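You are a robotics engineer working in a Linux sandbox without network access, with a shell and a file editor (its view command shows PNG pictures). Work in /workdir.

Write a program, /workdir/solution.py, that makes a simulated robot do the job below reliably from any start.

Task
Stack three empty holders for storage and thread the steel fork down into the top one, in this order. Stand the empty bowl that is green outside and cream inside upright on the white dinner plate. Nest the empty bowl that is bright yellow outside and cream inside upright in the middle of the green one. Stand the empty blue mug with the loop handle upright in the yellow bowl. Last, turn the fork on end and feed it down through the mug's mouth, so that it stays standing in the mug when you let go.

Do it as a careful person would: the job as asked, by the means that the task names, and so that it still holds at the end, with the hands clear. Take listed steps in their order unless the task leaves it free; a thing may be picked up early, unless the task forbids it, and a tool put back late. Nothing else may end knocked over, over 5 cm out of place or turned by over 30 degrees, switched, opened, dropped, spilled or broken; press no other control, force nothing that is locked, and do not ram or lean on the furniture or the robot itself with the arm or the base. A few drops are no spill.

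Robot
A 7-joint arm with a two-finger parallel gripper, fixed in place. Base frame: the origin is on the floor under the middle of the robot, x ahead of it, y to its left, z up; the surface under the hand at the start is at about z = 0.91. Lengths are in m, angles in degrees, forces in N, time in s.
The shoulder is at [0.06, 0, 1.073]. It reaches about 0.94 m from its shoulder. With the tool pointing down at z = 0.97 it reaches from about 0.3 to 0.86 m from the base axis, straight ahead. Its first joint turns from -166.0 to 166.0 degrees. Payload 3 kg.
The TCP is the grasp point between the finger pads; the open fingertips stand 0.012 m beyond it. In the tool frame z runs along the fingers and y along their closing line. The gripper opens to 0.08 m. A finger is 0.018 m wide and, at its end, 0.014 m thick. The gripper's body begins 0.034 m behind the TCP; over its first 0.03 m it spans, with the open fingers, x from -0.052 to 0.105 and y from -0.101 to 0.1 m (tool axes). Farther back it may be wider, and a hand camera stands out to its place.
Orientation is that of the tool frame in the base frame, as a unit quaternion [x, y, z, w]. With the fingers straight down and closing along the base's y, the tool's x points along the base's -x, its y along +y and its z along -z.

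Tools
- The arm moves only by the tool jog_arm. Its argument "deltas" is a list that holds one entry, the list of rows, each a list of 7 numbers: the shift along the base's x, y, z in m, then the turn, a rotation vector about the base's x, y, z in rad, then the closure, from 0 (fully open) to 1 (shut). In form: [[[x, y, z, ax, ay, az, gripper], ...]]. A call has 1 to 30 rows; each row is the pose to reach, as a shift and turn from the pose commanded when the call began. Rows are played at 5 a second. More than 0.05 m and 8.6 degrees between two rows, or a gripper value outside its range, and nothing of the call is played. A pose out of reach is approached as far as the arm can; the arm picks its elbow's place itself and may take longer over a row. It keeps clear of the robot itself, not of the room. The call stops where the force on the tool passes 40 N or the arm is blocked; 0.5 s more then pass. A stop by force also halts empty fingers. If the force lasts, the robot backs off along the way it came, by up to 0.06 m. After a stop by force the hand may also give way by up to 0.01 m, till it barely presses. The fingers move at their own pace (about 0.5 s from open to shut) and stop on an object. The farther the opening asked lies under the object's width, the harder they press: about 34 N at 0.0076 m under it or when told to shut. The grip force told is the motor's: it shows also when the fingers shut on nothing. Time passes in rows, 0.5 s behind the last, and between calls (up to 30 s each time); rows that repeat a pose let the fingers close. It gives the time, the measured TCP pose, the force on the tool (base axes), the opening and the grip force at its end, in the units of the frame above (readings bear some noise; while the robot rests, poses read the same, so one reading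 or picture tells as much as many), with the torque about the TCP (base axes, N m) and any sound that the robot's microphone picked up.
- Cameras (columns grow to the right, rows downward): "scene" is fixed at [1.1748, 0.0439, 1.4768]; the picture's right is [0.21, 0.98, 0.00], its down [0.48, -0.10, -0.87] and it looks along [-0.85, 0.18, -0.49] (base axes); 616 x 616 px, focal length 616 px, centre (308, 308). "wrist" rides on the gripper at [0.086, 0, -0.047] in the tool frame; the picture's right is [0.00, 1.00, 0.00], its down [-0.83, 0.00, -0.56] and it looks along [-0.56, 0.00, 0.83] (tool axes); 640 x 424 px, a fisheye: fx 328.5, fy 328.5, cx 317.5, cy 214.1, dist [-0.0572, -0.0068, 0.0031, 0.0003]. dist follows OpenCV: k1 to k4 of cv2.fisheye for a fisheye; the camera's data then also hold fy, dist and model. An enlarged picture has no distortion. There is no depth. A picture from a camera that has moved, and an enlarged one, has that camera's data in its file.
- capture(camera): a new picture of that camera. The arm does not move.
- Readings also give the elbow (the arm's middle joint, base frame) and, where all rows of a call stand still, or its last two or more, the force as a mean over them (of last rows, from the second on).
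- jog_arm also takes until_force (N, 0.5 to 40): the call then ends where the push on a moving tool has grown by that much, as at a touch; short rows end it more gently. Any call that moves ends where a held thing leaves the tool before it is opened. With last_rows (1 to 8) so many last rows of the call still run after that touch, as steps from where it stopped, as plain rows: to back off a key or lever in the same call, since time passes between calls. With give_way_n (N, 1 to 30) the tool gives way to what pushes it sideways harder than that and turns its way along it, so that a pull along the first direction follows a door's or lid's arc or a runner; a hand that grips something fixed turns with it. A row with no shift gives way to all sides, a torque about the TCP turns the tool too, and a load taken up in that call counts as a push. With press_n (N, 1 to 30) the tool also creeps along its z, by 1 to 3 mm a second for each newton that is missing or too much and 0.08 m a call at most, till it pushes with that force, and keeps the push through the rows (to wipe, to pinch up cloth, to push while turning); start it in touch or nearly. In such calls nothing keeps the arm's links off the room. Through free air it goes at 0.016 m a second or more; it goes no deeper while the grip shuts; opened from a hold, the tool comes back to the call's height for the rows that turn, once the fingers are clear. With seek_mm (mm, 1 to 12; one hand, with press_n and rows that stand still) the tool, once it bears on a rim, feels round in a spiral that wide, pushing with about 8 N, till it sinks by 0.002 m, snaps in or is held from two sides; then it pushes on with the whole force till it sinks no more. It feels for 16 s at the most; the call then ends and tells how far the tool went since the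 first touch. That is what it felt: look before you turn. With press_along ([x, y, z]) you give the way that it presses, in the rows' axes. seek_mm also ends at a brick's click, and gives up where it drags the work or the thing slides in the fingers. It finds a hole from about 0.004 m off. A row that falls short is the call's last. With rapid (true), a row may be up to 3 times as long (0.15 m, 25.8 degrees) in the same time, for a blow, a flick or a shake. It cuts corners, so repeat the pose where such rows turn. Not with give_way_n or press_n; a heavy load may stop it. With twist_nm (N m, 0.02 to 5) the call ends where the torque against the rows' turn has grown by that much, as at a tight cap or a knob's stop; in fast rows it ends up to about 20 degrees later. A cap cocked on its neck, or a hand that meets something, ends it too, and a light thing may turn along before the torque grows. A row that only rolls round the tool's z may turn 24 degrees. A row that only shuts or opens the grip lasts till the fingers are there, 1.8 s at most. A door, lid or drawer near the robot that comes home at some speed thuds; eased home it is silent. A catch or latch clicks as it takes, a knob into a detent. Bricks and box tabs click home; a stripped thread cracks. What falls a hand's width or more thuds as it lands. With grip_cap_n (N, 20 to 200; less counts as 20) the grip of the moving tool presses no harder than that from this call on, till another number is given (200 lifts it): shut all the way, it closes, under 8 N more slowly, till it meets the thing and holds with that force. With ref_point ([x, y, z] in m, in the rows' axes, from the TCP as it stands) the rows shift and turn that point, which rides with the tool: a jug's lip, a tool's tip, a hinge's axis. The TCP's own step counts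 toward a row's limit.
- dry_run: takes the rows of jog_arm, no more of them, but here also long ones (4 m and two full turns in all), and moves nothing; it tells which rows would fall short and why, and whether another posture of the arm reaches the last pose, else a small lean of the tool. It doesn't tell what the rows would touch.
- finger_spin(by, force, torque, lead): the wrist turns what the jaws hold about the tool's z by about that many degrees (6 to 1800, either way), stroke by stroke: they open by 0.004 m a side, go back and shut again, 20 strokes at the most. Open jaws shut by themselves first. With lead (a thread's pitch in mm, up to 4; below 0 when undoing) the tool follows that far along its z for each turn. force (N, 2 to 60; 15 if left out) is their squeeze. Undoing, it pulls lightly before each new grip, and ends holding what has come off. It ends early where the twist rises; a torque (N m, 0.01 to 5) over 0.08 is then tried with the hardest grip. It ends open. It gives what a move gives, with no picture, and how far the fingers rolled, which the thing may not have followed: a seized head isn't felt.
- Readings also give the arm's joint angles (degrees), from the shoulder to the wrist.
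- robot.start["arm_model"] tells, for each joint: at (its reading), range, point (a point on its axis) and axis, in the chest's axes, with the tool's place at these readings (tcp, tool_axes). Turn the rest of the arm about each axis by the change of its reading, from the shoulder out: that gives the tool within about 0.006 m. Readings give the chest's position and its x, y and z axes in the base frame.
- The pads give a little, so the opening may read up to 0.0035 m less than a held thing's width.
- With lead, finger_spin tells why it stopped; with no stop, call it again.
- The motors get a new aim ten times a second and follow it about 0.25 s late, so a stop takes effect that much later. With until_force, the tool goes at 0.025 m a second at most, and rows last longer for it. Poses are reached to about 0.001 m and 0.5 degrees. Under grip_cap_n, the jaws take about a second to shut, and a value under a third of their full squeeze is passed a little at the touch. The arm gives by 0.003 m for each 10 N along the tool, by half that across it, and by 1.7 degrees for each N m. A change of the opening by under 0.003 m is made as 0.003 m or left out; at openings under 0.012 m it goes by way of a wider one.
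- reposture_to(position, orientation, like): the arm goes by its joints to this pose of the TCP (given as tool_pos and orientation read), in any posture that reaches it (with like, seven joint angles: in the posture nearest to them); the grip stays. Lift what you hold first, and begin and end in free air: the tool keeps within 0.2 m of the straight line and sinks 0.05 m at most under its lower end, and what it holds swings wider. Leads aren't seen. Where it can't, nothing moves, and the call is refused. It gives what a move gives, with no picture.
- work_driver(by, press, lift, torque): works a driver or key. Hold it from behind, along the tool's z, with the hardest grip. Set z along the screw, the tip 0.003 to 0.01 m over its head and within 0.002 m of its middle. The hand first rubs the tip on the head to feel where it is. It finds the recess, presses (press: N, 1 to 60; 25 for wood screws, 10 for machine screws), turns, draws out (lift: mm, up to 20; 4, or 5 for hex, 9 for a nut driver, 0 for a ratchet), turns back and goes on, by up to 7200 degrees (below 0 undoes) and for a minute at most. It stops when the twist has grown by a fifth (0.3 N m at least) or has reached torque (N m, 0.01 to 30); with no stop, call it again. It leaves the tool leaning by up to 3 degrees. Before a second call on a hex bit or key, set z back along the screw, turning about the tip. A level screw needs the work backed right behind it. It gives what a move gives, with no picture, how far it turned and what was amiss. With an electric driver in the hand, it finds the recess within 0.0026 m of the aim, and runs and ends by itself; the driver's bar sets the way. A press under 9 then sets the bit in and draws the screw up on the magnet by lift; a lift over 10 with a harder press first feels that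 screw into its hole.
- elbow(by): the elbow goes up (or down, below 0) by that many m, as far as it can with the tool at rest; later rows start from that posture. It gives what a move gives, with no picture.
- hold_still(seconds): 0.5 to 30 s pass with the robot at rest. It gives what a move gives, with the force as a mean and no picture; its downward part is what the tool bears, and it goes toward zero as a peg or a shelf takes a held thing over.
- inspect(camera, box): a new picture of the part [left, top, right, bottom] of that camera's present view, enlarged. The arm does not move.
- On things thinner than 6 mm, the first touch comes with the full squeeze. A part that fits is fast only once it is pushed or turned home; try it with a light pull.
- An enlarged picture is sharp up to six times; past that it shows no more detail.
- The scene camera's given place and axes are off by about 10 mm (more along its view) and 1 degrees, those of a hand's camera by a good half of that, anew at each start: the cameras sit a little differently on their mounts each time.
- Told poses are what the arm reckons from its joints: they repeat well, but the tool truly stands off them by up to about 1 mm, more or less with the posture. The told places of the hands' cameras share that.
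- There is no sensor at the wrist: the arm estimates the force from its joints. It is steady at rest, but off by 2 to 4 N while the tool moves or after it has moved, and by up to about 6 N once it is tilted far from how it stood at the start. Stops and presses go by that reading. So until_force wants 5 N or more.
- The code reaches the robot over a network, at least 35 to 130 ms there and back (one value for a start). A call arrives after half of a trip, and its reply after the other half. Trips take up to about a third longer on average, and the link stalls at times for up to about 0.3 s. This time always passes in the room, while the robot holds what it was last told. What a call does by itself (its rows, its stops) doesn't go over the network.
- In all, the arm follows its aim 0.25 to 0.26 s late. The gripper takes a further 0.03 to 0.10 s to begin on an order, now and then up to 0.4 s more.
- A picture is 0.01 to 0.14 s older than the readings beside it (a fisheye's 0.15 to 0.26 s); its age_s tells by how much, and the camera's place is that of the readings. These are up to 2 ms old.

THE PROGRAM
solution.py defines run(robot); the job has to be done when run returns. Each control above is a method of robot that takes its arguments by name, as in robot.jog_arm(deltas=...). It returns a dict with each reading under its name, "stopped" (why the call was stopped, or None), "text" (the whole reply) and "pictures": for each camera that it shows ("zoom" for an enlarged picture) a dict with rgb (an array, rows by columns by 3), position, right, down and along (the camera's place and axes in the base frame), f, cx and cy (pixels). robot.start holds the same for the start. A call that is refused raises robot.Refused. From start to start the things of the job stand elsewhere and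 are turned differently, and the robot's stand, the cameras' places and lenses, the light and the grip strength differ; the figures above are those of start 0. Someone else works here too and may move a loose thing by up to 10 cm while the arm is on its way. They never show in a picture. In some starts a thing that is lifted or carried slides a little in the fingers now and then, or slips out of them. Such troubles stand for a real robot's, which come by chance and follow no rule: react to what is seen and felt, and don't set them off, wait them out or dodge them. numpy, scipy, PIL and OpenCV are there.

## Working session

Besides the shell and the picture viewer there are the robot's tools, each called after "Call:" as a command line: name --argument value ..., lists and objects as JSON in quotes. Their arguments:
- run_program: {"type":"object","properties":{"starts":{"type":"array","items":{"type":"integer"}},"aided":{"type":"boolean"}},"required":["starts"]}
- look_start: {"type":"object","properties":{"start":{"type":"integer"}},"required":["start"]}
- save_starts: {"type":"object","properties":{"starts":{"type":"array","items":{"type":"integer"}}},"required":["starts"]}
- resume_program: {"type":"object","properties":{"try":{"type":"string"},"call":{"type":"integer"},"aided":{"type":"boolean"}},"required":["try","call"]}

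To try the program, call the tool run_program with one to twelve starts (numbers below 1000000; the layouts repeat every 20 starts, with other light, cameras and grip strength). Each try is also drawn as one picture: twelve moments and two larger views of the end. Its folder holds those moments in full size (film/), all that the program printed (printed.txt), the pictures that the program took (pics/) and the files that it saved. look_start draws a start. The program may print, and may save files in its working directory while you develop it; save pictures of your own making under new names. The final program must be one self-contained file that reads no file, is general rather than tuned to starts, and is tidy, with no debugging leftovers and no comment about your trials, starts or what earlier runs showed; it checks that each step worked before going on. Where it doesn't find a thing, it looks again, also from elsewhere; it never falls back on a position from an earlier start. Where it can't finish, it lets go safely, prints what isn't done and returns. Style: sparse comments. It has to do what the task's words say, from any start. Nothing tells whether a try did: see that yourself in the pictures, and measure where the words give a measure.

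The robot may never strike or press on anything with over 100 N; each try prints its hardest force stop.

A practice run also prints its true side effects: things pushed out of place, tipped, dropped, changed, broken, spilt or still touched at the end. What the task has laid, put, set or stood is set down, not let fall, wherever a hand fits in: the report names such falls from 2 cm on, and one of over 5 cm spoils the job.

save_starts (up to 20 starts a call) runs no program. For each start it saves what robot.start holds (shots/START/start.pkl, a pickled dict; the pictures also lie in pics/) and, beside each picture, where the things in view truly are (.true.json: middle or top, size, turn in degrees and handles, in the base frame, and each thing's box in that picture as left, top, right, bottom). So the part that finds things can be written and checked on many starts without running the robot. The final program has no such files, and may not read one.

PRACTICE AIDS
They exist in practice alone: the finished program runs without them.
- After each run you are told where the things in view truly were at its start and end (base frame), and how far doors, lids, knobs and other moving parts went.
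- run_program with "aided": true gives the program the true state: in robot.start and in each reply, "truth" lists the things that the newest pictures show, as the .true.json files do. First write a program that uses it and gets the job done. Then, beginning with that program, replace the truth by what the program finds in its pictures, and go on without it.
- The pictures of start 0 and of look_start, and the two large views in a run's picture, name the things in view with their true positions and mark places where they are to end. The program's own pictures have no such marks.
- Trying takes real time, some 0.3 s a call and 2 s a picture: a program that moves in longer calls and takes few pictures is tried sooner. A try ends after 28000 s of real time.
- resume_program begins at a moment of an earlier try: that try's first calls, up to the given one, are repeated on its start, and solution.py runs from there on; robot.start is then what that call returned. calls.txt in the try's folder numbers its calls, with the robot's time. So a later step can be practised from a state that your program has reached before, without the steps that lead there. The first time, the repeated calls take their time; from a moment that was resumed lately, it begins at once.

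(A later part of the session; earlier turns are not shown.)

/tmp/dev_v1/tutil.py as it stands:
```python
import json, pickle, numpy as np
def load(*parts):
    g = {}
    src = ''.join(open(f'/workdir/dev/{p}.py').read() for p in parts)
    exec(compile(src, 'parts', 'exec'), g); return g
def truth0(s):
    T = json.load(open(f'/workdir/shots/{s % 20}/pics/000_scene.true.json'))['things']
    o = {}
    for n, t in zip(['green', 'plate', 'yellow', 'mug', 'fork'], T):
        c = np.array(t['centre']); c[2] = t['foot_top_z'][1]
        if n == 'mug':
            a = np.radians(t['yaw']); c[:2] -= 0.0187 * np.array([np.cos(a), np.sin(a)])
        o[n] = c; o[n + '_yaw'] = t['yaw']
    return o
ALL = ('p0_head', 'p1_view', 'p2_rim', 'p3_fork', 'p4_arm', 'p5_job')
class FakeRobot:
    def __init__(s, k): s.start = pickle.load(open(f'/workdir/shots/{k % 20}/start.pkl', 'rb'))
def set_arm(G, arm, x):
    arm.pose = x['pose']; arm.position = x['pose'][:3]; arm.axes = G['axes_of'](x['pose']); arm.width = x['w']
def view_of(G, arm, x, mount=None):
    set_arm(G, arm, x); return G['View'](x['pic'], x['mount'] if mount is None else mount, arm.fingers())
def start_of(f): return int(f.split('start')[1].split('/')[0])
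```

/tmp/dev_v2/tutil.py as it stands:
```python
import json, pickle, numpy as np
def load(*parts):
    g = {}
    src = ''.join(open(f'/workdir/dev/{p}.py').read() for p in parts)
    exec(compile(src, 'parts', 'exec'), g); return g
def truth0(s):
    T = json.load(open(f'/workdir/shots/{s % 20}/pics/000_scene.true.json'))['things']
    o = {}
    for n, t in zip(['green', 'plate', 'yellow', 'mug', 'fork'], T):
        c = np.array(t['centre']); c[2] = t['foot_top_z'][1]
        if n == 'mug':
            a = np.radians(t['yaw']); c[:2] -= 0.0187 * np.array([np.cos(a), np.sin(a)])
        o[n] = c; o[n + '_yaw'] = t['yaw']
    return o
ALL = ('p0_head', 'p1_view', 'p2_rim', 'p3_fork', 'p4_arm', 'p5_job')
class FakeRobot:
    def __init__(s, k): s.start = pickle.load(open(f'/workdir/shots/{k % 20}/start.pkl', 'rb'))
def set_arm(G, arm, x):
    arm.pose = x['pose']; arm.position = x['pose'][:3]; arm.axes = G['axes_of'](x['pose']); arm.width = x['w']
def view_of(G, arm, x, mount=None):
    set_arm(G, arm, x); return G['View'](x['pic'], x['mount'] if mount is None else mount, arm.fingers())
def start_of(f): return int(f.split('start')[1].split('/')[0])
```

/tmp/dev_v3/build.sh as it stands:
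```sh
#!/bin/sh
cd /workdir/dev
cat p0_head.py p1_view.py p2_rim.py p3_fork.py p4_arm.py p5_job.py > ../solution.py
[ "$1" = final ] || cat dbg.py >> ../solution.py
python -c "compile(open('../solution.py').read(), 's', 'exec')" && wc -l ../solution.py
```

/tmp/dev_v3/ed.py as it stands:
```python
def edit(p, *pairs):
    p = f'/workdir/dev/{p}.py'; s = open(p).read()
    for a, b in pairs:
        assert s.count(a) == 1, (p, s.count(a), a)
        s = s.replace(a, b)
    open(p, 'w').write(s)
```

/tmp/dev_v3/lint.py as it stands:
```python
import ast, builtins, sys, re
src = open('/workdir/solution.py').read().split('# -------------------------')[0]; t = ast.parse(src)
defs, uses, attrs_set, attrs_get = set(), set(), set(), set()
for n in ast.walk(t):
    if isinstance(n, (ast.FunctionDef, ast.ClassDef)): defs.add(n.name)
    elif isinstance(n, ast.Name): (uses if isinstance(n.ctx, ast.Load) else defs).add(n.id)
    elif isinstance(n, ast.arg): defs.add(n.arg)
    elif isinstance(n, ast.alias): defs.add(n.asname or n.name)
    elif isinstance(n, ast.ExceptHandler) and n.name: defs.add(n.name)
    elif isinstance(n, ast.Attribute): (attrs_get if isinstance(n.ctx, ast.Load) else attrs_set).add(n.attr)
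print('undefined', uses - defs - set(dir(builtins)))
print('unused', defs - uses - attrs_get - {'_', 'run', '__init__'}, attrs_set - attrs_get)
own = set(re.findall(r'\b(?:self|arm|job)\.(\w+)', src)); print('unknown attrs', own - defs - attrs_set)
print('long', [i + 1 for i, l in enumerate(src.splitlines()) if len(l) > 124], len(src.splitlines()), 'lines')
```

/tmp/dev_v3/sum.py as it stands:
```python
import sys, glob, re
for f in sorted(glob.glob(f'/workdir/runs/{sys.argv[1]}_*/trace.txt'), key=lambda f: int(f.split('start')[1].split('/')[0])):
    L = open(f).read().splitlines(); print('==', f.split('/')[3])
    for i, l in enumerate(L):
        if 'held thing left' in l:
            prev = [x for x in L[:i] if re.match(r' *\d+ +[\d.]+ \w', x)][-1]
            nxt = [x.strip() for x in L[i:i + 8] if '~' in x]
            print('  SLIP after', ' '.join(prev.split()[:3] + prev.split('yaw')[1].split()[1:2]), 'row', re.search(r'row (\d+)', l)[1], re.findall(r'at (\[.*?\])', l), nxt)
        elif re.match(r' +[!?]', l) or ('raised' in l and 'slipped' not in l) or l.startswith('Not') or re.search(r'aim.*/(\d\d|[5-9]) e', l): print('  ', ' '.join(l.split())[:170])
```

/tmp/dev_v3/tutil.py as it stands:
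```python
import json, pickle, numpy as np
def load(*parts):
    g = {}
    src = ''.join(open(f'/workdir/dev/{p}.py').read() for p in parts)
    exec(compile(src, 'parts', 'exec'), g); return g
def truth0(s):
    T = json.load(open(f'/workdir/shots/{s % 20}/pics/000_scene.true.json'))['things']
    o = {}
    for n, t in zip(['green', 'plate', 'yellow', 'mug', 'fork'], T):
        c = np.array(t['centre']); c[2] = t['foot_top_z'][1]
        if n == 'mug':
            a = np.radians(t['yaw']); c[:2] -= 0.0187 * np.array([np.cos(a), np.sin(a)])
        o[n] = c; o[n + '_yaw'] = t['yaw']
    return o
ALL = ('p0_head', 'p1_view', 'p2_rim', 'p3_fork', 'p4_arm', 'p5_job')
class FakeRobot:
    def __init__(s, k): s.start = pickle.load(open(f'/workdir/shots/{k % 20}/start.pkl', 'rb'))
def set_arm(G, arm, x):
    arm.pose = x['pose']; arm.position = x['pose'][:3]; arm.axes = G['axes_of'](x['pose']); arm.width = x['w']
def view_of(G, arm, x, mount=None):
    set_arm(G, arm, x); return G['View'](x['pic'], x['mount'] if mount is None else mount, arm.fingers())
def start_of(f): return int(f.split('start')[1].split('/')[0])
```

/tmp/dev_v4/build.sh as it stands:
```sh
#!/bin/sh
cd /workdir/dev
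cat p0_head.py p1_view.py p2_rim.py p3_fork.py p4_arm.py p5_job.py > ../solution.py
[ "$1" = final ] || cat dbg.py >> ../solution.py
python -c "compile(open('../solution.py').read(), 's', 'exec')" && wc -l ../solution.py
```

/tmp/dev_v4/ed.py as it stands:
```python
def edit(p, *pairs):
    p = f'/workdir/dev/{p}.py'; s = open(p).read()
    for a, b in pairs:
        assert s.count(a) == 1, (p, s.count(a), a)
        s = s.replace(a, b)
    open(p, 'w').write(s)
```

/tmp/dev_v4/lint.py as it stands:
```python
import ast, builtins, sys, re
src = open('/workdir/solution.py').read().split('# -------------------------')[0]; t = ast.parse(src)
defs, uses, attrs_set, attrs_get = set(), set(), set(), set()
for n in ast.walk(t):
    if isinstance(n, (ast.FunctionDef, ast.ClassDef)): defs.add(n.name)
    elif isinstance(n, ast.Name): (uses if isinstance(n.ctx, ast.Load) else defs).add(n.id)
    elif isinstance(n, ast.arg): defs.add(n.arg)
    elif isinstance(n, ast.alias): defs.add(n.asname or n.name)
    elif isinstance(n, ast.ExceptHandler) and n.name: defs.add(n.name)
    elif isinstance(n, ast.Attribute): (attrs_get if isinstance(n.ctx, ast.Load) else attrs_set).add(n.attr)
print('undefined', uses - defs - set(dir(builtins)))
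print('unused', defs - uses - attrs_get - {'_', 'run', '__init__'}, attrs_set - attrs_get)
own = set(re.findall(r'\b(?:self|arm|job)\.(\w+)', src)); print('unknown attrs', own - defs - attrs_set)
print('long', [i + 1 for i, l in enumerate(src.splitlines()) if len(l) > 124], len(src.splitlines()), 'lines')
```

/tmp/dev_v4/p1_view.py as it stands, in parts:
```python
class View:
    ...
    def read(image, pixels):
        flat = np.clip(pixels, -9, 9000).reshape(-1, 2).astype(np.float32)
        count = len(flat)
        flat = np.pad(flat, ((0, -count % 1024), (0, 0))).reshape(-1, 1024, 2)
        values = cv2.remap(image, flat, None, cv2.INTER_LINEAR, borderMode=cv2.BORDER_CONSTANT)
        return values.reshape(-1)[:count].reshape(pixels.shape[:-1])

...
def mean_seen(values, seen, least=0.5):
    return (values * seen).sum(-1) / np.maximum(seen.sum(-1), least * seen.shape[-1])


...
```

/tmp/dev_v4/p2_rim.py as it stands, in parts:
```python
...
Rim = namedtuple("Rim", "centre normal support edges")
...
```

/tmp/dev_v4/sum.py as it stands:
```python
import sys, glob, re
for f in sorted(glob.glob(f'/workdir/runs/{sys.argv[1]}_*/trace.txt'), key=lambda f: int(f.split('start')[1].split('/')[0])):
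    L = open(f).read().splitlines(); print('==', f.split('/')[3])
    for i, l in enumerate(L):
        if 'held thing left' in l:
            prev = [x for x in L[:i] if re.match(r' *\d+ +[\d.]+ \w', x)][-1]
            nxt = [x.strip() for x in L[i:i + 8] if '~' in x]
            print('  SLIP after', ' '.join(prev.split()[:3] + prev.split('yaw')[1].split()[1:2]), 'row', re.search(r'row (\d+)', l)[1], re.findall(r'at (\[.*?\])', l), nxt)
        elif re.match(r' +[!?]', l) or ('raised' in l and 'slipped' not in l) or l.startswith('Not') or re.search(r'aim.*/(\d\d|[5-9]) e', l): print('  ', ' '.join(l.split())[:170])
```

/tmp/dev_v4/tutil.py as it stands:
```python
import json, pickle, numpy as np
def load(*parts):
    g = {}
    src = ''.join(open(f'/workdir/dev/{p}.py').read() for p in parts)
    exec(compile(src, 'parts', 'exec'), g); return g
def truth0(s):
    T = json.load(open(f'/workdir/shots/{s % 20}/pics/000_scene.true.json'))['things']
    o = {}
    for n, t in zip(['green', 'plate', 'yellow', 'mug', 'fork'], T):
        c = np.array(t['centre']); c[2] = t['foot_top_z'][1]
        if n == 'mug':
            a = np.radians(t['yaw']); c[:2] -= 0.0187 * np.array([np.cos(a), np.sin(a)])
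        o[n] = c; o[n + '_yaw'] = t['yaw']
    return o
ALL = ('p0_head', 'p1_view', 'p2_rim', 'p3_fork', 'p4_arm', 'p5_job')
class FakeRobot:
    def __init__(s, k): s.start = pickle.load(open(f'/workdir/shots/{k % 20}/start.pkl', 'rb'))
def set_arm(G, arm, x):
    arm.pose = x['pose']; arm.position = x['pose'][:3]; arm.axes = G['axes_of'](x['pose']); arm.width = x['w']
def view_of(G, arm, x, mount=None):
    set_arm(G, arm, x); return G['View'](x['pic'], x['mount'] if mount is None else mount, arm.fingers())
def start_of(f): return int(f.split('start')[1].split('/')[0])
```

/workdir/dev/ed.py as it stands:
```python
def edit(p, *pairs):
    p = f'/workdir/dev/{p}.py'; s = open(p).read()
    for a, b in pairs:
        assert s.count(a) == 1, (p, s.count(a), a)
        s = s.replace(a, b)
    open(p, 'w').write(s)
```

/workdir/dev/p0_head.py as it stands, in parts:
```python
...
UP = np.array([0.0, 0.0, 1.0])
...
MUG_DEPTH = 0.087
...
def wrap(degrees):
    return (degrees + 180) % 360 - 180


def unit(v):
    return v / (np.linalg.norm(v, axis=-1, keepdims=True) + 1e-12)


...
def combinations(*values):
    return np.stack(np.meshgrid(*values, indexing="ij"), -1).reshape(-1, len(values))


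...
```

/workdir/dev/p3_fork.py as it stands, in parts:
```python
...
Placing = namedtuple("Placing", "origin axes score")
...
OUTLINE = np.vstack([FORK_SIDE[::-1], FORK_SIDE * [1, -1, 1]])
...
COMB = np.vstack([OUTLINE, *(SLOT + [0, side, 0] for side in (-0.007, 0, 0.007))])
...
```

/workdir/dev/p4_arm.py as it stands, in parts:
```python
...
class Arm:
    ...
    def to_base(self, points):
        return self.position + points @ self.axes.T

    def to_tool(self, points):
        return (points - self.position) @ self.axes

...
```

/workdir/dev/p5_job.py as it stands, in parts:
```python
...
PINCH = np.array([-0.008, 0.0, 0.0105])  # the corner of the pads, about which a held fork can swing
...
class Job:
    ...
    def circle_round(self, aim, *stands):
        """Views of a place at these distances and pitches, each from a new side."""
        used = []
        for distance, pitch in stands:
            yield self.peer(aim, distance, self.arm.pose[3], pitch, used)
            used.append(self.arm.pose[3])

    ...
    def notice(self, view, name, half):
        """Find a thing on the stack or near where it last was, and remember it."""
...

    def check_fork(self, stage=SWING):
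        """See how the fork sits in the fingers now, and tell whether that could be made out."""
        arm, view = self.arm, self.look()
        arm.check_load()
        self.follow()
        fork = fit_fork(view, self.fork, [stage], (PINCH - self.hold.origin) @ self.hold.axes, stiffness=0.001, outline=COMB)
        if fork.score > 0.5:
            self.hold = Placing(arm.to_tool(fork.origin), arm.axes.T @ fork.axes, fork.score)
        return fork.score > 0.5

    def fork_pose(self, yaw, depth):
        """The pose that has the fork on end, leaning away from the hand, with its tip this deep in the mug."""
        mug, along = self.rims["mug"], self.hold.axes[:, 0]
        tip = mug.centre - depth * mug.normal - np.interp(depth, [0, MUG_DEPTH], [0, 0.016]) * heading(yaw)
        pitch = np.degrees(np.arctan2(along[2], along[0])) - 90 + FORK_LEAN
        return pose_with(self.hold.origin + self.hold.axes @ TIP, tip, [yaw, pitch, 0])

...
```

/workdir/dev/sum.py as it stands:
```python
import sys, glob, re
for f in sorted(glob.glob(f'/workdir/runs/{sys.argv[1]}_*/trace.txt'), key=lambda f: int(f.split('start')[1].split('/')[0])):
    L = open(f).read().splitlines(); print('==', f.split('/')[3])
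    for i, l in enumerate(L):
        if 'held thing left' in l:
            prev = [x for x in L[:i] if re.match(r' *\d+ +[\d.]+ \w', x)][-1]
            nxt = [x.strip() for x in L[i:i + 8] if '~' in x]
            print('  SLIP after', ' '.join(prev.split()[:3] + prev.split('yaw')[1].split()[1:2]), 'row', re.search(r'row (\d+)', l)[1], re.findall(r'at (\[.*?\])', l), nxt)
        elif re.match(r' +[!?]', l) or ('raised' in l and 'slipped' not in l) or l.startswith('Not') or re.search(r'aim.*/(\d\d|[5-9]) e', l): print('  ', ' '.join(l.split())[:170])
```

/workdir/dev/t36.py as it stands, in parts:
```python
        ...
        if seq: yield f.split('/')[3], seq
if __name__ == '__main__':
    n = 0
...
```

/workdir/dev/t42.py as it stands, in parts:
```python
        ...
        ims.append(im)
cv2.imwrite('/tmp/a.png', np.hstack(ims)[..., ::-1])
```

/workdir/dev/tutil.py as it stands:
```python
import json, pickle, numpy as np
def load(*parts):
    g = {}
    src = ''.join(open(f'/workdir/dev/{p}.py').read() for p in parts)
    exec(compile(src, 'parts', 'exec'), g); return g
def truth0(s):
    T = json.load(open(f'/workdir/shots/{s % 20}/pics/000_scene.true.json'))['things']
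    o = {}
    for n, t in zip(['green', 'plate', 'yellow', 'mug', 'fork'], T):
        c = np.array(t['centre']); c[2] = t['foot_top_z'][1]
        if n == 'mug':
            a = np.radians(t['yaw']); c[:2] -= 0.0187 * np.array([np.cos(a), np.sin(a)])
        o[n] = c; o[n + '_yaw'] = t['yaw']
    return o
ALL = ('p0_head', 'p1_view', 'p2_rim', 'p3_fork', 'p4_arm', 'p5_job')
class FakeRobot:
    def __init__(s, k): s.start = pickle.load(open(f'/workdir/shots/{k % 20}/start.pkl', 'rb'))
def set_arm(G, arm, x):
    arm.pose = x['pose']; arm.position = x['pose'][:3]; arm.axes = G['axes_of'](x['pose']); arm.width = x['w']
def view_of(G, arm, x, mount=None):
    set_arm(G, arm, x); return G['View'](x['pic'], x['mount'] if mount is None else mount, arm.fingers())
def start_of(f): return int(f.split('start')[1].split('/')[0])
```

```bash
cd /workdir/dev && cat > t41.py <<'E'
from t38 import *
for f in sorted(glob.glob(f'/workdir/runs/{sys.argv[1]}_*/log.pkl')):
    L = [x for x in pickle.load(open(f, 'rb')) if 'check_fork' in x['by']]
    tr = [l for l in open(f.replace('log.pkl', 'trace.txt')) if 'check_fork' in l]
    print(f.split('/')[3], end=': ')
    for x, l in list(zip(L, tr)):
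        t = x['truth']['fork']; w = l.split()
        if 'ang' not in w: print('lost', end=' | '); continue
        print(f"{t['tilt'] + x['pose'][4]:.0f}/{float(w[w.index('ang') + 1]):.0f} {w[w.index('sc') + 1][2:] if w[3] == 'True' else '--'}", end=' | ')
    print('mug', [x['truth']['mug']['tilt'] for x in L][::3])
E
python t41.py 036; python sum.py 036 | grep -v "^==" | cut -c1-200; grep -h plan_fork ../runs/036*/trace.txt | awk '{print $4,$5,$6,$7,$8}' | tr '\n' ' '
```

```text
036_start34: 30/30 65 | 30/30 71 | 30/29 64 | 30/30 72 | 30/29 74 | 30/29 73 | 30/20 53 | 30/29 60 | 30/30 63 | 24/23 61 | 9/23 -- | 3/23 -- | mug [5, 5, 5, 2]
036_start46: 30/30 63 | 30/31 63 | 30/29 63 | 30/30 67 | 30/29 63 | 30/29 71 | 30/29 73 | 30/29 64 | 30/30 63 | 26/24 71 | 12/24 -- | 5/24 -- | mug [1, 1, 1, 1]
036_start64: 30/30 60 | 30/30 68 | 30/30 68 | 31/30 64 | 30/30 60 | 30/30 70 | 29/30 -- | 29/29 69 | 29/28 64 | 29/29 59 | 29/28 69 | 28/27 52 | mug [3, 3, 3, 2]
036_start67: 30/30 66 | 30/31 66 | 30/29 71 | 30/30 64 | 30/29 68 | 30/28 73 | 28/27 72 | 28/27 68 | 29/27 67 | 28/28 67 | 28/27 70 | 28/26 73 | mug [1, 1, 1, 1]
036_start69: 30/30 61 | 30/30 68 | 30/29 57 | 30/30 66 | 31/30 55 | 30/29 61 | 29/29 64 | 30/29 57 | 30/32 66 | 30/32 -- | 31/32 64 | 30/32 63 | mug [1, 1, 1, 1]
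036_start78: 30/30 61 | 30/30 62 | 30/30 67 | 33/34 67 | 33/34 71 | 33/34 63 | 34/34 61 | 33/33 61 | 33/34 69 | 33/34 64 | 35/36 64 | 21/36 -- | 12/36 -- | mug [4, 4, 4, 4, 6]
036_start80: 30/30 57 | 30/31 64 | 30/30 55 | 30/30 63 | 30/30 61 | 30/30 64 | 30/30 61 | 30/30 54 | 29/29 57 | 26/26 58 | 10/9 54 | 2/9 -- | mug [0, 0, 1, 6]
036_start81: 30/30 64 | 30/30 67 | 30/29 72 | 30/28 69 | 30/28 64 | 31/28 66 | 28/26 71 | 28/26 70 | 28/25 65 | 28/27 56 | 33/32 72 | 35/35 76 | mug [1, 1, 1, 5]
036_start82: 30/30 66 | 30/36 65 | 30/29 67 | 31/29 62 | 30/29 68 | 30/29 71 | 30/29 50 | 30/30 59 | 30/28 58 | 30/29 66 | 30/29 69 | 30/29 -- | mug [1, 1, 1, 1]
036_start83: 30/30 60 | 30/30 60 | 30/29 59 | 30/29 67 | 30/29 60 | 30/29 64 | 30/28 66 | 29/28 60 | 30/29 60 | 25/24 58 | 9/24 -- | 1/24 -- | mug [1, 1, 1, 5]
   39 97.6 pick raised Trouble('the yellow bowl is no longer where it was')
   52 121.7 aim w 0.0043 yaw 145 yellow sup 0.00 tilt 17/16 e [ -1. -11. -6.] | green sup 1.00 tilt 0/0 e [0. 0. 0.] |
  SLIP after 52 121.7 aim yellow row 2 ['[0.5025, 0.4737, 1.0681]'] ['~ green moved [0.    0.004 0.   ] tilt 0']
   Not done: fork (end)
   20 63.8 pick raised Trouble('the green bowl is no longer where it was')
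   Not done: fork (end)
   Not done: fork (end)
   Not done: fork (end)
  SLIP after 41 100.0 pick yellow row 6 ['[0.6681, 0.0952, 1.0263]'] ['~ yellow moved [ 0.011  0.018 -0.001] tilt 0']
  SLIP after 54 120.0 pick yellow row 8 ['[0.679, 0.1121, 1.0578]'] ['~ yellow moved [-0.013 -0.051  0.   ] tilt 0']
  SLIP after 67 140.3 pick yellow row 13 ['[0.6111, 0.1925, 1.0665]'] ['~ yellow moved [-0.053  0.042  0.   ] tilt 0']
   Not done: fork (end)
   57 132.8 pick raised Trouble('the mug is no longer where it was')
  SLIP after 89 187.8 check_fork fork row 6 ['[0.218, 0.5729, 0.9667]'] ['~ fork moved [-0.008  0.002  0.   ] tilt 0']
   Not done: fork (end)
   Not done: fork (end)
   Not done: fork (end)
   Not done: fork (end)
   Not done: fork (end)
([1.0, 30.0, 0.0, -0.045], 59.73) ([-1.0, 0.0, 0.0, 0.0], 0.09) ([1.0, 30.0, 0.0, -0.045], 0.21) ([1.0, 30.0, 0.0, -0.045], 2.51) ([-1.0, 15.0, 0.0, 0.0], 0.03) ([1.0, 30.0, 0.0, -0.045], 0.2) ([1.0, 30.0, 0.0, -0.045], 0.1) ([1.0, 30.0, 0.0, -0.045], 0.16) ([1.0, 30.0, 0.0, -0.045], 14.07) ([1.0, 15.0, 11.0, -0.005], 0.55) ([1.0, 30.0, 0.0, -0.045], 0.01) ([1.0, 30.0, 0.0, -0.045], 0.05) ([1.0, 30.0, 0.0, -0.045], 0.0) ([1.0, 30.0, 0.0, -0.045], 2.64) ([1.0, 15.0, 0.0, 0.0], 0.1) ([1.0, 30.0, 0.0, -0.045], 0.0) ([1.0, 30.0, 0.0, -0.045], 0.03) ([1.0, 30.0, 0.0, -0.045], 36.62) ([1.0, 15.0, 11.0, -0.005], 2.75) ([1.0, 30.0, 0.0, -0.045], 0.01) ([1.0, 30.0, 0.0, -0.045], 0.01) 
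```

```bash
cd /workdir/dev && cat > t43.py <<'E'
from t36 import *
arm = Arm(FakeRobot(0))
def ang(a): return np.degrees(np.arctan2(a[2, 0], a[0, 0]))
def seqs(run):
    for f in sorted(glob.glob(f'/workdir/runs/{run}_*/log.pkl')):
        L = [x for x in pickle.load(open(f, 'rb')) if 'check_fork' in x['by']]
        yield f.split('/')[3], L[-12:]
def edge_values(view, origins, axes, outline):
    pixels = view.pixels(origins[:, None] + outline @ axes.transpose(0, 2, 1))
    tx, ty = np.moveaxis(unit(np.gradient(pixels, axis=1)), -1, 0)
    gx, gy = (view.read(part, pixels) for part in view.slope)
    edge = np.maximum(np.abs(gx * ty - gy * tx) - np.abs(gx * tx + gy * ty), 0)
    return edge / (edge + 0.02), view.read(view.sight, pixels) > 0.99
moves = combinations([-1, -0.5, 0, 0.5, 1], [-1, -0.5, 0, 0.5, 1], np.arange(-35, 56, 0.5))
if __name__ == '__main__':
    D = []
    for name, L in seqs('036'):
        hold = Placing(*L[1]['hold'], 0); piv = (PINCH - hold.origin) @ hold.axes
        A = hold.axes @ Rotation.from_rotvec(np.c_[0 * moves[:, 0], -moves[:, 2], moves[:, 1]], degrees=True).as_matrix()
        O = PINCH + moves[:, :1] / 1000 * hold.axes[:, 1] - A @ piv
        for i, x in enumerate(L):
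            v = view_of(G, arm, x); e, s = edge_values(v, arm.to_base(O), arm.axes @ A, COMB)
            D.append((name, i, x['truth']['fork']['tilt'] + x['pose'][4] - ang(hold.axes), e.astype(np.float16), s))
    pickle.dump(D, open('/tmp/curves.pkl', 'wb'))
E
python t43.py; cat > t44.py <<'E'
from t43 import *
import matplotlib; matplotlib.use('Agg'); import matplotlib.pyplot as plt
D = pickle.load(open('/tmp/curves.pkl', 'rb')); P = np.arange(-35, 56, 0.5)
fig, ax = plt.subplots(5, 2, figsize=(14, 10))
for k, (name, i, true, e, s) in enumerate(D):
    if i not in (1, 2, 5, 6, 10, 11): continue
    c = mean_seen(e.astype(float), s, 0.4).reshape(25, -1).max(0); a = ax.flat[k // 12]; l = a.plot(P, c, lw=0.8, label=str(i)); a.plot([true], [0.8], 'v', color=l[0].get_color()); a.set_title(name, fontsize=8)
ax.flat[0].legend(fontsize=6); plt.tight_layout(); plt.savefig('/tmp/a.png', dpi=85)
E
python t44.py
```

```text
Traceback (most recent call last):
  File "/workdir/dev/t44.py", line 2, in <module>
    import matplotlib; matplotlib.use('Agg'); import matplotlib.pyplot as plt
    ^^^^^^^^^^^^^^^^^
ModuleNotFoundError: No module named 'matplotlib'
```

View /tmp/a.png

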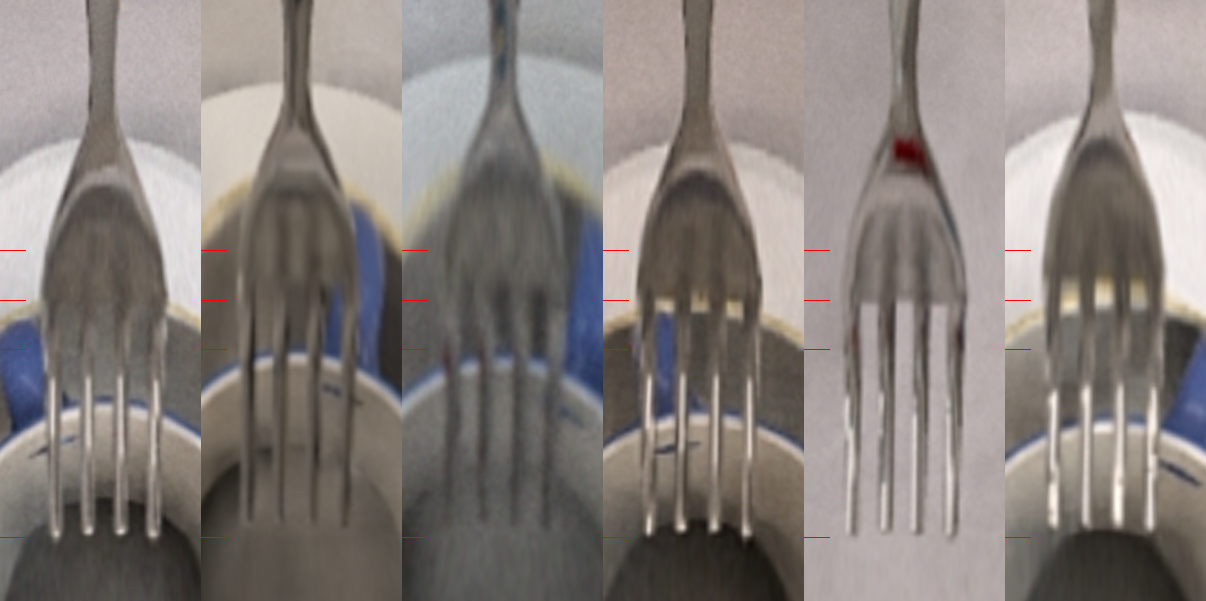

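```bash
cd /workdir/dev && cat > t44.py <<'E'
from t43 import *
D = pickle.load(open('/tmp/curves.pkl', 'rb')); P = np.arange(-35, 56, 0.5)
n = len(OUTLINE); root = np.zeros(len(COMB), bool); root[n:] = np.isclose(COMB[n:, 0], 0.049); tine = (np.arange(len(COMB)) >= n) & ~root
handle = COMB[:, 0] < 0.0
def variants(e, s):
    e = e.astype(float)
    yield 'mean', mean_seen(e, s, 0.4)
    for b in (0.25, 0.35, 0.45):
        yield f'sum{b}', ((e - b) * s).sum(1) / 100
    for b in (0.35,):
        for wr, wh in ((2, 1), (2, 0.5), (3, 1)):
            yield f'sum{b} r{wr} h{wh}', ((e - b) * s * np.where(root, wr, np.where(handle, wh, 1))).sum(1) / 100
R = {}
for name, i, true, e, s in D:
    for key, sc in variants(e, s):
        c = sc.reshape(25, -1).max(0); k = (c - 0.001 * np.abs(P)).argmax()
        rival = c[np.abs(P - true) > 6].max()
        R.setdefault(key, []).append((true, P[k] - true, c[np.abs(P - true) < 3].max() - rival, c[np.abs(P) < 8].max() - c[P < -12].max(), c[np.abs(P) < 8].max(), i))
np.set_printoptions(suppress=True, linewidth=170)
for key, r in R.items():
    r = np.array(r); ok = r[:, 0] > -8; late = r[:, 5] >= 5
    print(key, 'err', np.sort(np.abs(r[ok, 1]))[-4:].round(), 'sd', r[ok, 1].std().round(1), 'margin', np.sort(r[ok, 2])[:4].round(2), np.median(r[ok, 2]).round(2))
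    print('    in', np.sort(r[ok, 3])[:5].round(2), 'out', np.sort(r[~ok, 3]).round(2)[-4:], ' abs in', np.sort(r[ok, 4])[:5].round(2), 'out', np.sort(r[~ok, 4]).round(2)[-4:])
E
python t44.py
```

```text
mean err [10. 11. 11. 12.] sd 3.7 margin [-0.21 -0.21 -0.16 -0.16] 0.12
    in [0.11 0.11 0.12 0.13 0.13] out [0.07 0.09 0.09 0.13]  abs in [0.46 0.46 0.47 0.5  0.51] out [0.32 0.32 0.36 0.43]
sum0.25 err [10. 11. 11. 12.] sd 3.7 margin [-0.32 -0.28 -0.21 -0.2 ] 0.08
    in [0.   0.02 0.05 0.05 0.05] out [0.08 0.08 0.12 0.14]  abs in [0.21 0.27 0.29 0.3  0.3 ] out [0.08 0.11 0.12 0.23]
sum0.35 err [11. 11. 12. 14.] sd 3.8 margin [-0.3  -0.25 -0.19 -0.18] 0.11
    in [0.05 0.07 0.09 0.09 0.1 ] out [0.15 0.16 0.18 0.24]  abs in [0.11 0.14 0.16 0.18 0.2 ] out [-0.01  0.01  0.06  0.18]
sum0.45 err [11. 11. 12. 14.] sd 3.9 margin [-0.28 -0.19 -0.17 -0.16] 0.11
    in [0.11 0.13 0.13 0.13 0.14] out [0.21 0.24 0.31 0.32]  abs in [0.02 0.02 0.04 0.06 0.07] out [-0.1  -0.09 -0.    0.12]
sum0.35 r2 h1 err [11. 11. 12. 14.] sd 3.9 margin [-0.45 -0.28 -0.26 -0.26] 0.21
    in [0.12 0.12 0.12 0.13 0.13] out [0.13 0.15 0.17 0.3 ]  abs in [0.1  0.21 0.26 0.26 0.26] out [-0.07 -0.03  0.06  0.18]
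sum0.35 r2 h0.5 err [11. 11. 12. 14.] sd 3.9 margin [-0.46 -0.27 -0.27 -0.25] 0.2
    in [0.11 0.11 0.12 0.13 0.14] out [0.12 0.15 0.15 0.31]  abs in [0.07 0.19 0.24 0.24 0.24] out [-0.09 -0.07  0.04  0.15]
sum0.35 r3 h1 err [11. 11. 12. 14.] sd 3.9 margin [-0.59 -0.39 -0.38 -0.36] 0.28
    in [0.09 0.11 0.12 0.14 0.15] out [0.11 0.12 0.13 0.36]  abs in [0.1  0.23 0.27 0.28 0.3 ] out [-0.11 -0.07  0.06  0.18]
```

```bash
cd /workdir/dev && cat >> t44.py <<'E'
r = np.array(R['mean'])
for k in range(0, len(r), 12): print(D[k][0], r[k:k + 12, 0].round().astype(int), r[k:k + 12, 1].round().astype(int))
E
python t44.py | tail -10
```

```text
036_start34 [  0   0   0   0   0   0   0   0   0  -6 -21 -27] [ 1  0  0  0  1  1  0  1  0 12 39 52]
036_start46 [  0   0   0   0   0   0   0   0   0  -4 -18 -25] [ 0  0  1  1  1  0  1  0  0 10 31 55]
036_start64 [ 0  0  1  1  0  0 -1 -1 -1 -1 -1 -2] [ 0  0 -1 -1  0  0  3  3  3  2  2  5]
036_start67 [ 0  0  0  0  0  0 -1 -2 -1 -2 -2 -2] [ 0 -1  1  2  1  3  4  5  4  4  4  6]
036_start69 [ 0  0  0  0  1  0 -1  0  0  0  1  0] [ 0  0  1  0  0  1  2  1 -2  1 -3 -3]
036_start78 [  0   0   3   3   3   4   3   3   3   5  -9 -18] [  0   0  -6  -7  -7  -7  -6  -7  -7 -11  12  31]
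036_start80 [  0   0   0   0   0   0   0   0  -1  -4 -20 -28] [-1 -1  0  0  0  0  1  0  2  9 41 59]
036_start81 [ 0  0  0  0  0  1 -2 -2 -2 -2  3  5] [  0   0   1   1   2   1   6   6   7   5  -5 -10]
036_start82 [0 0 0 0 0 0 0 0 0 0 0 0] [ 0 -6  1  0  2  1  1  0  2  0  1  1]
036_start83 [  0   0   0   0   0   0   0   0   0  -5 -21 -29] [ 0  0  1  2  1  2  2  2  1 11 36 56]
```

```bash
cd /workdir/dev && sed -i 's/P = np.arange(-35, 56, 0.5)/P = -np.arange(-35, 56, 0.5)/' t44.py && python t44.py
```

```text
mean err [2. 3. 3. 6.] sd 1.1 margin [-0.    0.    0.    0.01] 0.14
    in [0.   0.02 0.02 0.09 0.12] out [-0.07 -0.05 -0.05  0.05]  abs in [0.46 0.46 0.47 0.5  0.51] out [0.32 0.32 0.36 0.43]
sum0.25 err [ 2.  2.  7. 12.] sd 1.7 margin [-0.07 -0.04  0.02  0.02] 0.1
    in [0.03 0.05 0.08 0.08 0.12] out [-0.15 -0.12 -0.07  0.01]  abs in [0.21 0.27 0.29 0.3  0.3 ] out [0.08 0.11 0.12 0.23]
sum0.35 err [ 2.  3.  7. 15.] sd 1.8 margin [-0.05 -0.01 -0.    0.02] 0.13
    in [-0.01  0.03  0.05  0.05  0.08] out [-0.18 -0.17 -0.08  0.  ]  abs in [0.11 0.14 0.16 0.18 0.2 ] out [-0.01  0.01  0.06  0.18]
sum0.45 err [ 3.  3.  6. 15.] sd 1.7 margin [-0.06 -0.03  0.01  0.01] 0.14
    in [-0.03  0.01  0.02  0.02  0.04] out [-0.23 -0.2  -0.09 -0.01]  abs in [0.02 0.02 0.04 0.06 0.07] out [-0.1  -0.09 -0.    0.12]
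sum0.35 r2 h1 err [ 3.  4.  6. 15.] sd 1.7 margin [-0.11 -0.04 -0.    0.07] 0.23
    in [-0.03  0.09  0.09  0.13  0.14] out [-0.25 -0.22 -0.08  0.  ]  abs in [0.1  0.21 0.26 0.26 0.26] out [-0.07 -0.03  0.06  0.18]
sum0.35 r2 h0.5 err [ 3.  4.  6. 15.] sd 1.7 margin [-0.1  -0.04  0.01  0.06] 0.23
    in [-0.03  0.09  0.09  0.12  0.15] out [-0.23 -0.23 -0.08  0.01]  abs in [0.07 0.19 0.24 0.24 0.24] out [-0.09 -0.07  0.04  0.15]
sum0.35 r3 h1 err [ 3.  4.  6. 15.] sd 1.7 margin [-0.16 -0.06  0.01  0.09] 0.31
    in [-0.03  0.1   0.15  0.2   0.22] out [-0.29 -0.26 -0.08  0.  ]  abs in [0.1  0.23 0.27 0.28 0.3 ] out [-0.11 -0.07  0.06  0.18]
036_start34 [  0   0   0   0   0   0   0   0   0  -6 -21 -27] [ 0  0 -1  0 -1  0 -1 -1  0 -1  3  2]
036_start46 [  0   0   0   0   0   0   0   0   0  -4 -18 -25] [ 0  1 -1  0 -1 -1 -1 -1  0 -1  6 -5]
036_start64 [ 0  0  1  1  0  0 -1 -1 -1 -1 -1 -2] [ 0  0 -1 -1  0 -1 -2  0 -1 -1 -1 -1]
036_start67 [ 0  0  0  0  0  0 -1 -2 -1 -2 -2 -2] [ 0  1 -1 -1 -1 -2 -2 -1 -2 -1 -1 -2]
036_start69 [ 0  0  0  0  1  0 -1  0  0  0  1  0] [ 0  0 -1 -1 -1 -1 -1 -1  2 -2  1  2]
036_start78 [  0   0   3   3   3   4   3   3   3   5  -9 -18] [0 0 1 1 1 0 1 1 1 2 6 5]
036_start80 [  0   0   0   0   0   0   0   0  -1  -4 -20 -28] [ 0  1 -1  1  0 -1  0  0  0  0 -1 -3]
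036_start81 [ 0  0  0  0  0  1 -2 -2 -2 -2  3  5] [ 0  0 -1 -2 -1 -2 -2 -2 -3 -2 -1  0]
036_start82 [0 0 0 0 0 0 0 0 0 0 0 0] [ 0  6 -1 -1 -1 -1 -1  1 -2 -1 -2 -1]
036_start83 [  0   0   0   0   0   0   0   0   0  -5 -21 -29] [ 0  0 -1 -1 -1 -1 -3 -2 -1 -1  5  1]
```

```bash
cd /workdir/dev && python - <<'E'
from ed import edit
edit('p3_fork',
('''def best_outline(view, origins, axes, costs=0, outline=OUTLINE):
    """Of these places for the fork, the one whose outline runs best along edges of the picture."""
    pixels = view.pixels(origins[:, None] + outline @ axes.transpose(0, 2, 1))
''', '''def along_edges(view, outlines):
    """How well each outline runs along edges of the picture."""
    pixels = view.pixels(outlines)
'''),
('''    scores = mean_seen(edge / (edge + 0.02), view.read(view.sight, pixels) > 0.99, 0.4)
''', '''    return mean_seen(edge / (edge + 0.02), view.read(view.sight, pixels) > 0.99, 0.4)


def best_outline(views, origins, axes, costs, outline):
    """Of these places for the fork, the one that fits all the views best."""
    scores = np.min([along_edges(view, origins[:, None] + outline @ axes.transpose(0, 2, 1)) for view in views], 0)
'''),
('def fit_fork(view, fork,', 'def fit_fork(views, fork,'),
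('fork = best_outline(view, origins, axes, stiffness', 'fork = best_outline(views, origins, axes, stiffness'),
('fit_fork(view, f, stages)', 'fit_fork([view], f, stages)'),
('def fit_standing_fork(view, mug):', 'def fit_standing_fork(views, mug):'),
('''    end_on = (unit(origins - view.position) * axes[..., 0]).sum(1) > 0.88
    fork = best_outline(view, origins, axes, end_on, handle)
    return fit_fork(view, fork, [dict(x=(8, 4), y=(3, 0.75), z=(12, 4), yaw=(3, 0.75))], outline=handle)
''', '''    end_on = sum((unit(origins - view.position) * axes[..., 0]).sum(1) > 0.88 for view in views)
    stages = [dict(y=(4, 1), z=(6, 1.5), pitch=(4, 1), yaw=(3, 1)), dict(x=(8, 4), y=(1, 0.5), z=(1, 0.5), yaw=(1, 0.5))]
    return fit_fork(views, best_outline(views, origins, axes, end_on, handle), stages, outline=handle)
'''))
edit('p5_job',
('''and tell whether that could be made out."""''', '''and tell how far it seems to have swung down."""'''),
('fit_fork(view, self.fork, [stage], (PINCH - self.hold.origin) @ self.hold.axes, stiffness=0.001, outline=COMB)', 'fit_fork([view], self.fork, [stage], (PINCH - self.hold.origin) @ self.hold.axes, 0.001, COMB)'),
('''        if fork.score > 0.5:
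            self.hold = Placing(arm.to_tool(fork.origin), arm.axes.T @ fork.axes, fork.score)
        return fork.score > 0.5
''', '''        if fork.score > 0.45:
            self.hold = Placing(arm.to_tool(fork.origin), arm.axes.T @ fork.axes, fork.score)
        return -np.degrees(np.arcsin(fork.axes[:, 0] @ self.fork.axes[:, 2]))
'''),
('''        if arm.loaded and arm.pose[2] > self.fork_pose(yaw, MUG_DEPTH - 0.03)[2]:
''', '''        if arm.loaded and (arm.pose[2] > self.fork_pose(yaw, MUG_DEPTH - 0.03)[2] or self.check_fork() < -15):
'''))
E
cat > t45.py <<'E'
from t36 import *
import time
arm = Arm(FakeRobot(0))
for f in sorted(glob.glob('/workdir/runs/03[56]_*/log.pkl')):
    L = pickle.load(open(f, 'rb'))[-5:]; V = [view_of(G, arm, x) for x in L]; t = L[-1]['truth']['fork']
    mug = Rim(*L[0]['rims']['mug'], 0, None); t0 = time.time()
    out = [fit_standing_fork([V[i], V[j]], mug).score for i, j in ((0, 2), (0, 3), (1, 2), (1, 3), (0, 4), (2, 3))]
    print(f.split('/')[3], t['tilt'], t['centre'][2], np.round(out, 2), round(fit_standing_fork([V[0]], mug).score, 2), [round(wrap(x['pose'][3] - L[0]['pose'][3])) for x in L[2:]], round(time.time() - t0))
E
python t45.py
```

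```text
035_start67 44 0.972 [0.21 0.26 0.25 0.21 0.22 0.22] 0.46 [0, -105, 0] 1
035_start71 43 0.97 [0.17 0.19 0.13 0.19 0.25 0.2 ] 0.46 [15, -105, 15] 1
035_start76 0 0.921 [0.18 0.24 0.14 0.12 0.19 0.16] 0.32 [60, -105, 45] 1
035_start78 6 1.055 [0.29 0.41 0.31 0.35 0.31 0.25] 0.65 [105, -60, 45] 1
036_start34 7 1.055 [0.48 0.39 0.53 0.38 0.48 0.44] 0.67 [15, -105, 15] 1
036_start46 17 0.938 [0.15 0.17 0.15 0.18 0.19 0.17] 0.27 [105, -90, 45] 1
036_start64 59 1.042 [0.6  0.56 0.61 0.56 0.63 0.51] 0.63 [105, -105, 45] 1
036_start67 59 1.042 [0.73 0.72 0.82 0.73 0.75 0.74] 0.75 [0, -105, 0] 1
036_start69 60 1.042 [0.63 0.65 0.62 0.62 0.64 0.61] 0.73 [105, -104, 45] 1
036_start78 1 1.055 [0.32 0.36 0.3  0.37 0.32 0.28] 0.7 [105, -60, 45] 1
036_start80 1 1.054 [0.46 0.41 0.38 0.37 0.35 0.33] 0.71 [90, -105, 45] 1
036_start81 65 1.043 [0.6  0.59 0.57 0.58 0.66 0.63] 0.66 [105, -90, 45] 1
036_start82 62 1.043 [0.46 0.57 0.48 0.58 0.56 0.46] 0.71 [75, -105, 45] 1
036_start83 2 1.054 [0.43 0.41 0.42 0.38 0.33 0.33] 0.71 [105, -105, 44] 1
```

```bash
cd /workdir/dev && python - <<'E'
from ed import edit
edit('p5_job',
('''        for view in self.circle_round(mug + 0.03 * UP, (0.28, 20), (0.28, 10), (0.28, 10)):
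            self.notice(view, "mug", 0.12)
            if fit_standing_fork(view, self.rims["mug"]).score > 0.52:
''', '''        views = []
        for view in self.circle_round(mug + 0.03 * UP, (0.28, 20), (0.28, 0), (0.28, 0), (0.3, 10)):
            self.notice(view, "mug", 0.12)
            if any(fit_standing_fork([view, other], self.rims["mug"]).score > 0.5 for other in views):
'''),
('''                return True
        return False
''', '''                return True
            views.append(view)
        return False
'''))
E
cd ..; sh dev/build.sh; python dev/lint.py
```

```text
1431 ../solution.py
undefined set()
unused set() set()
unknown attrs {'inward', '__dict__'}
long [] 1325 lines
```

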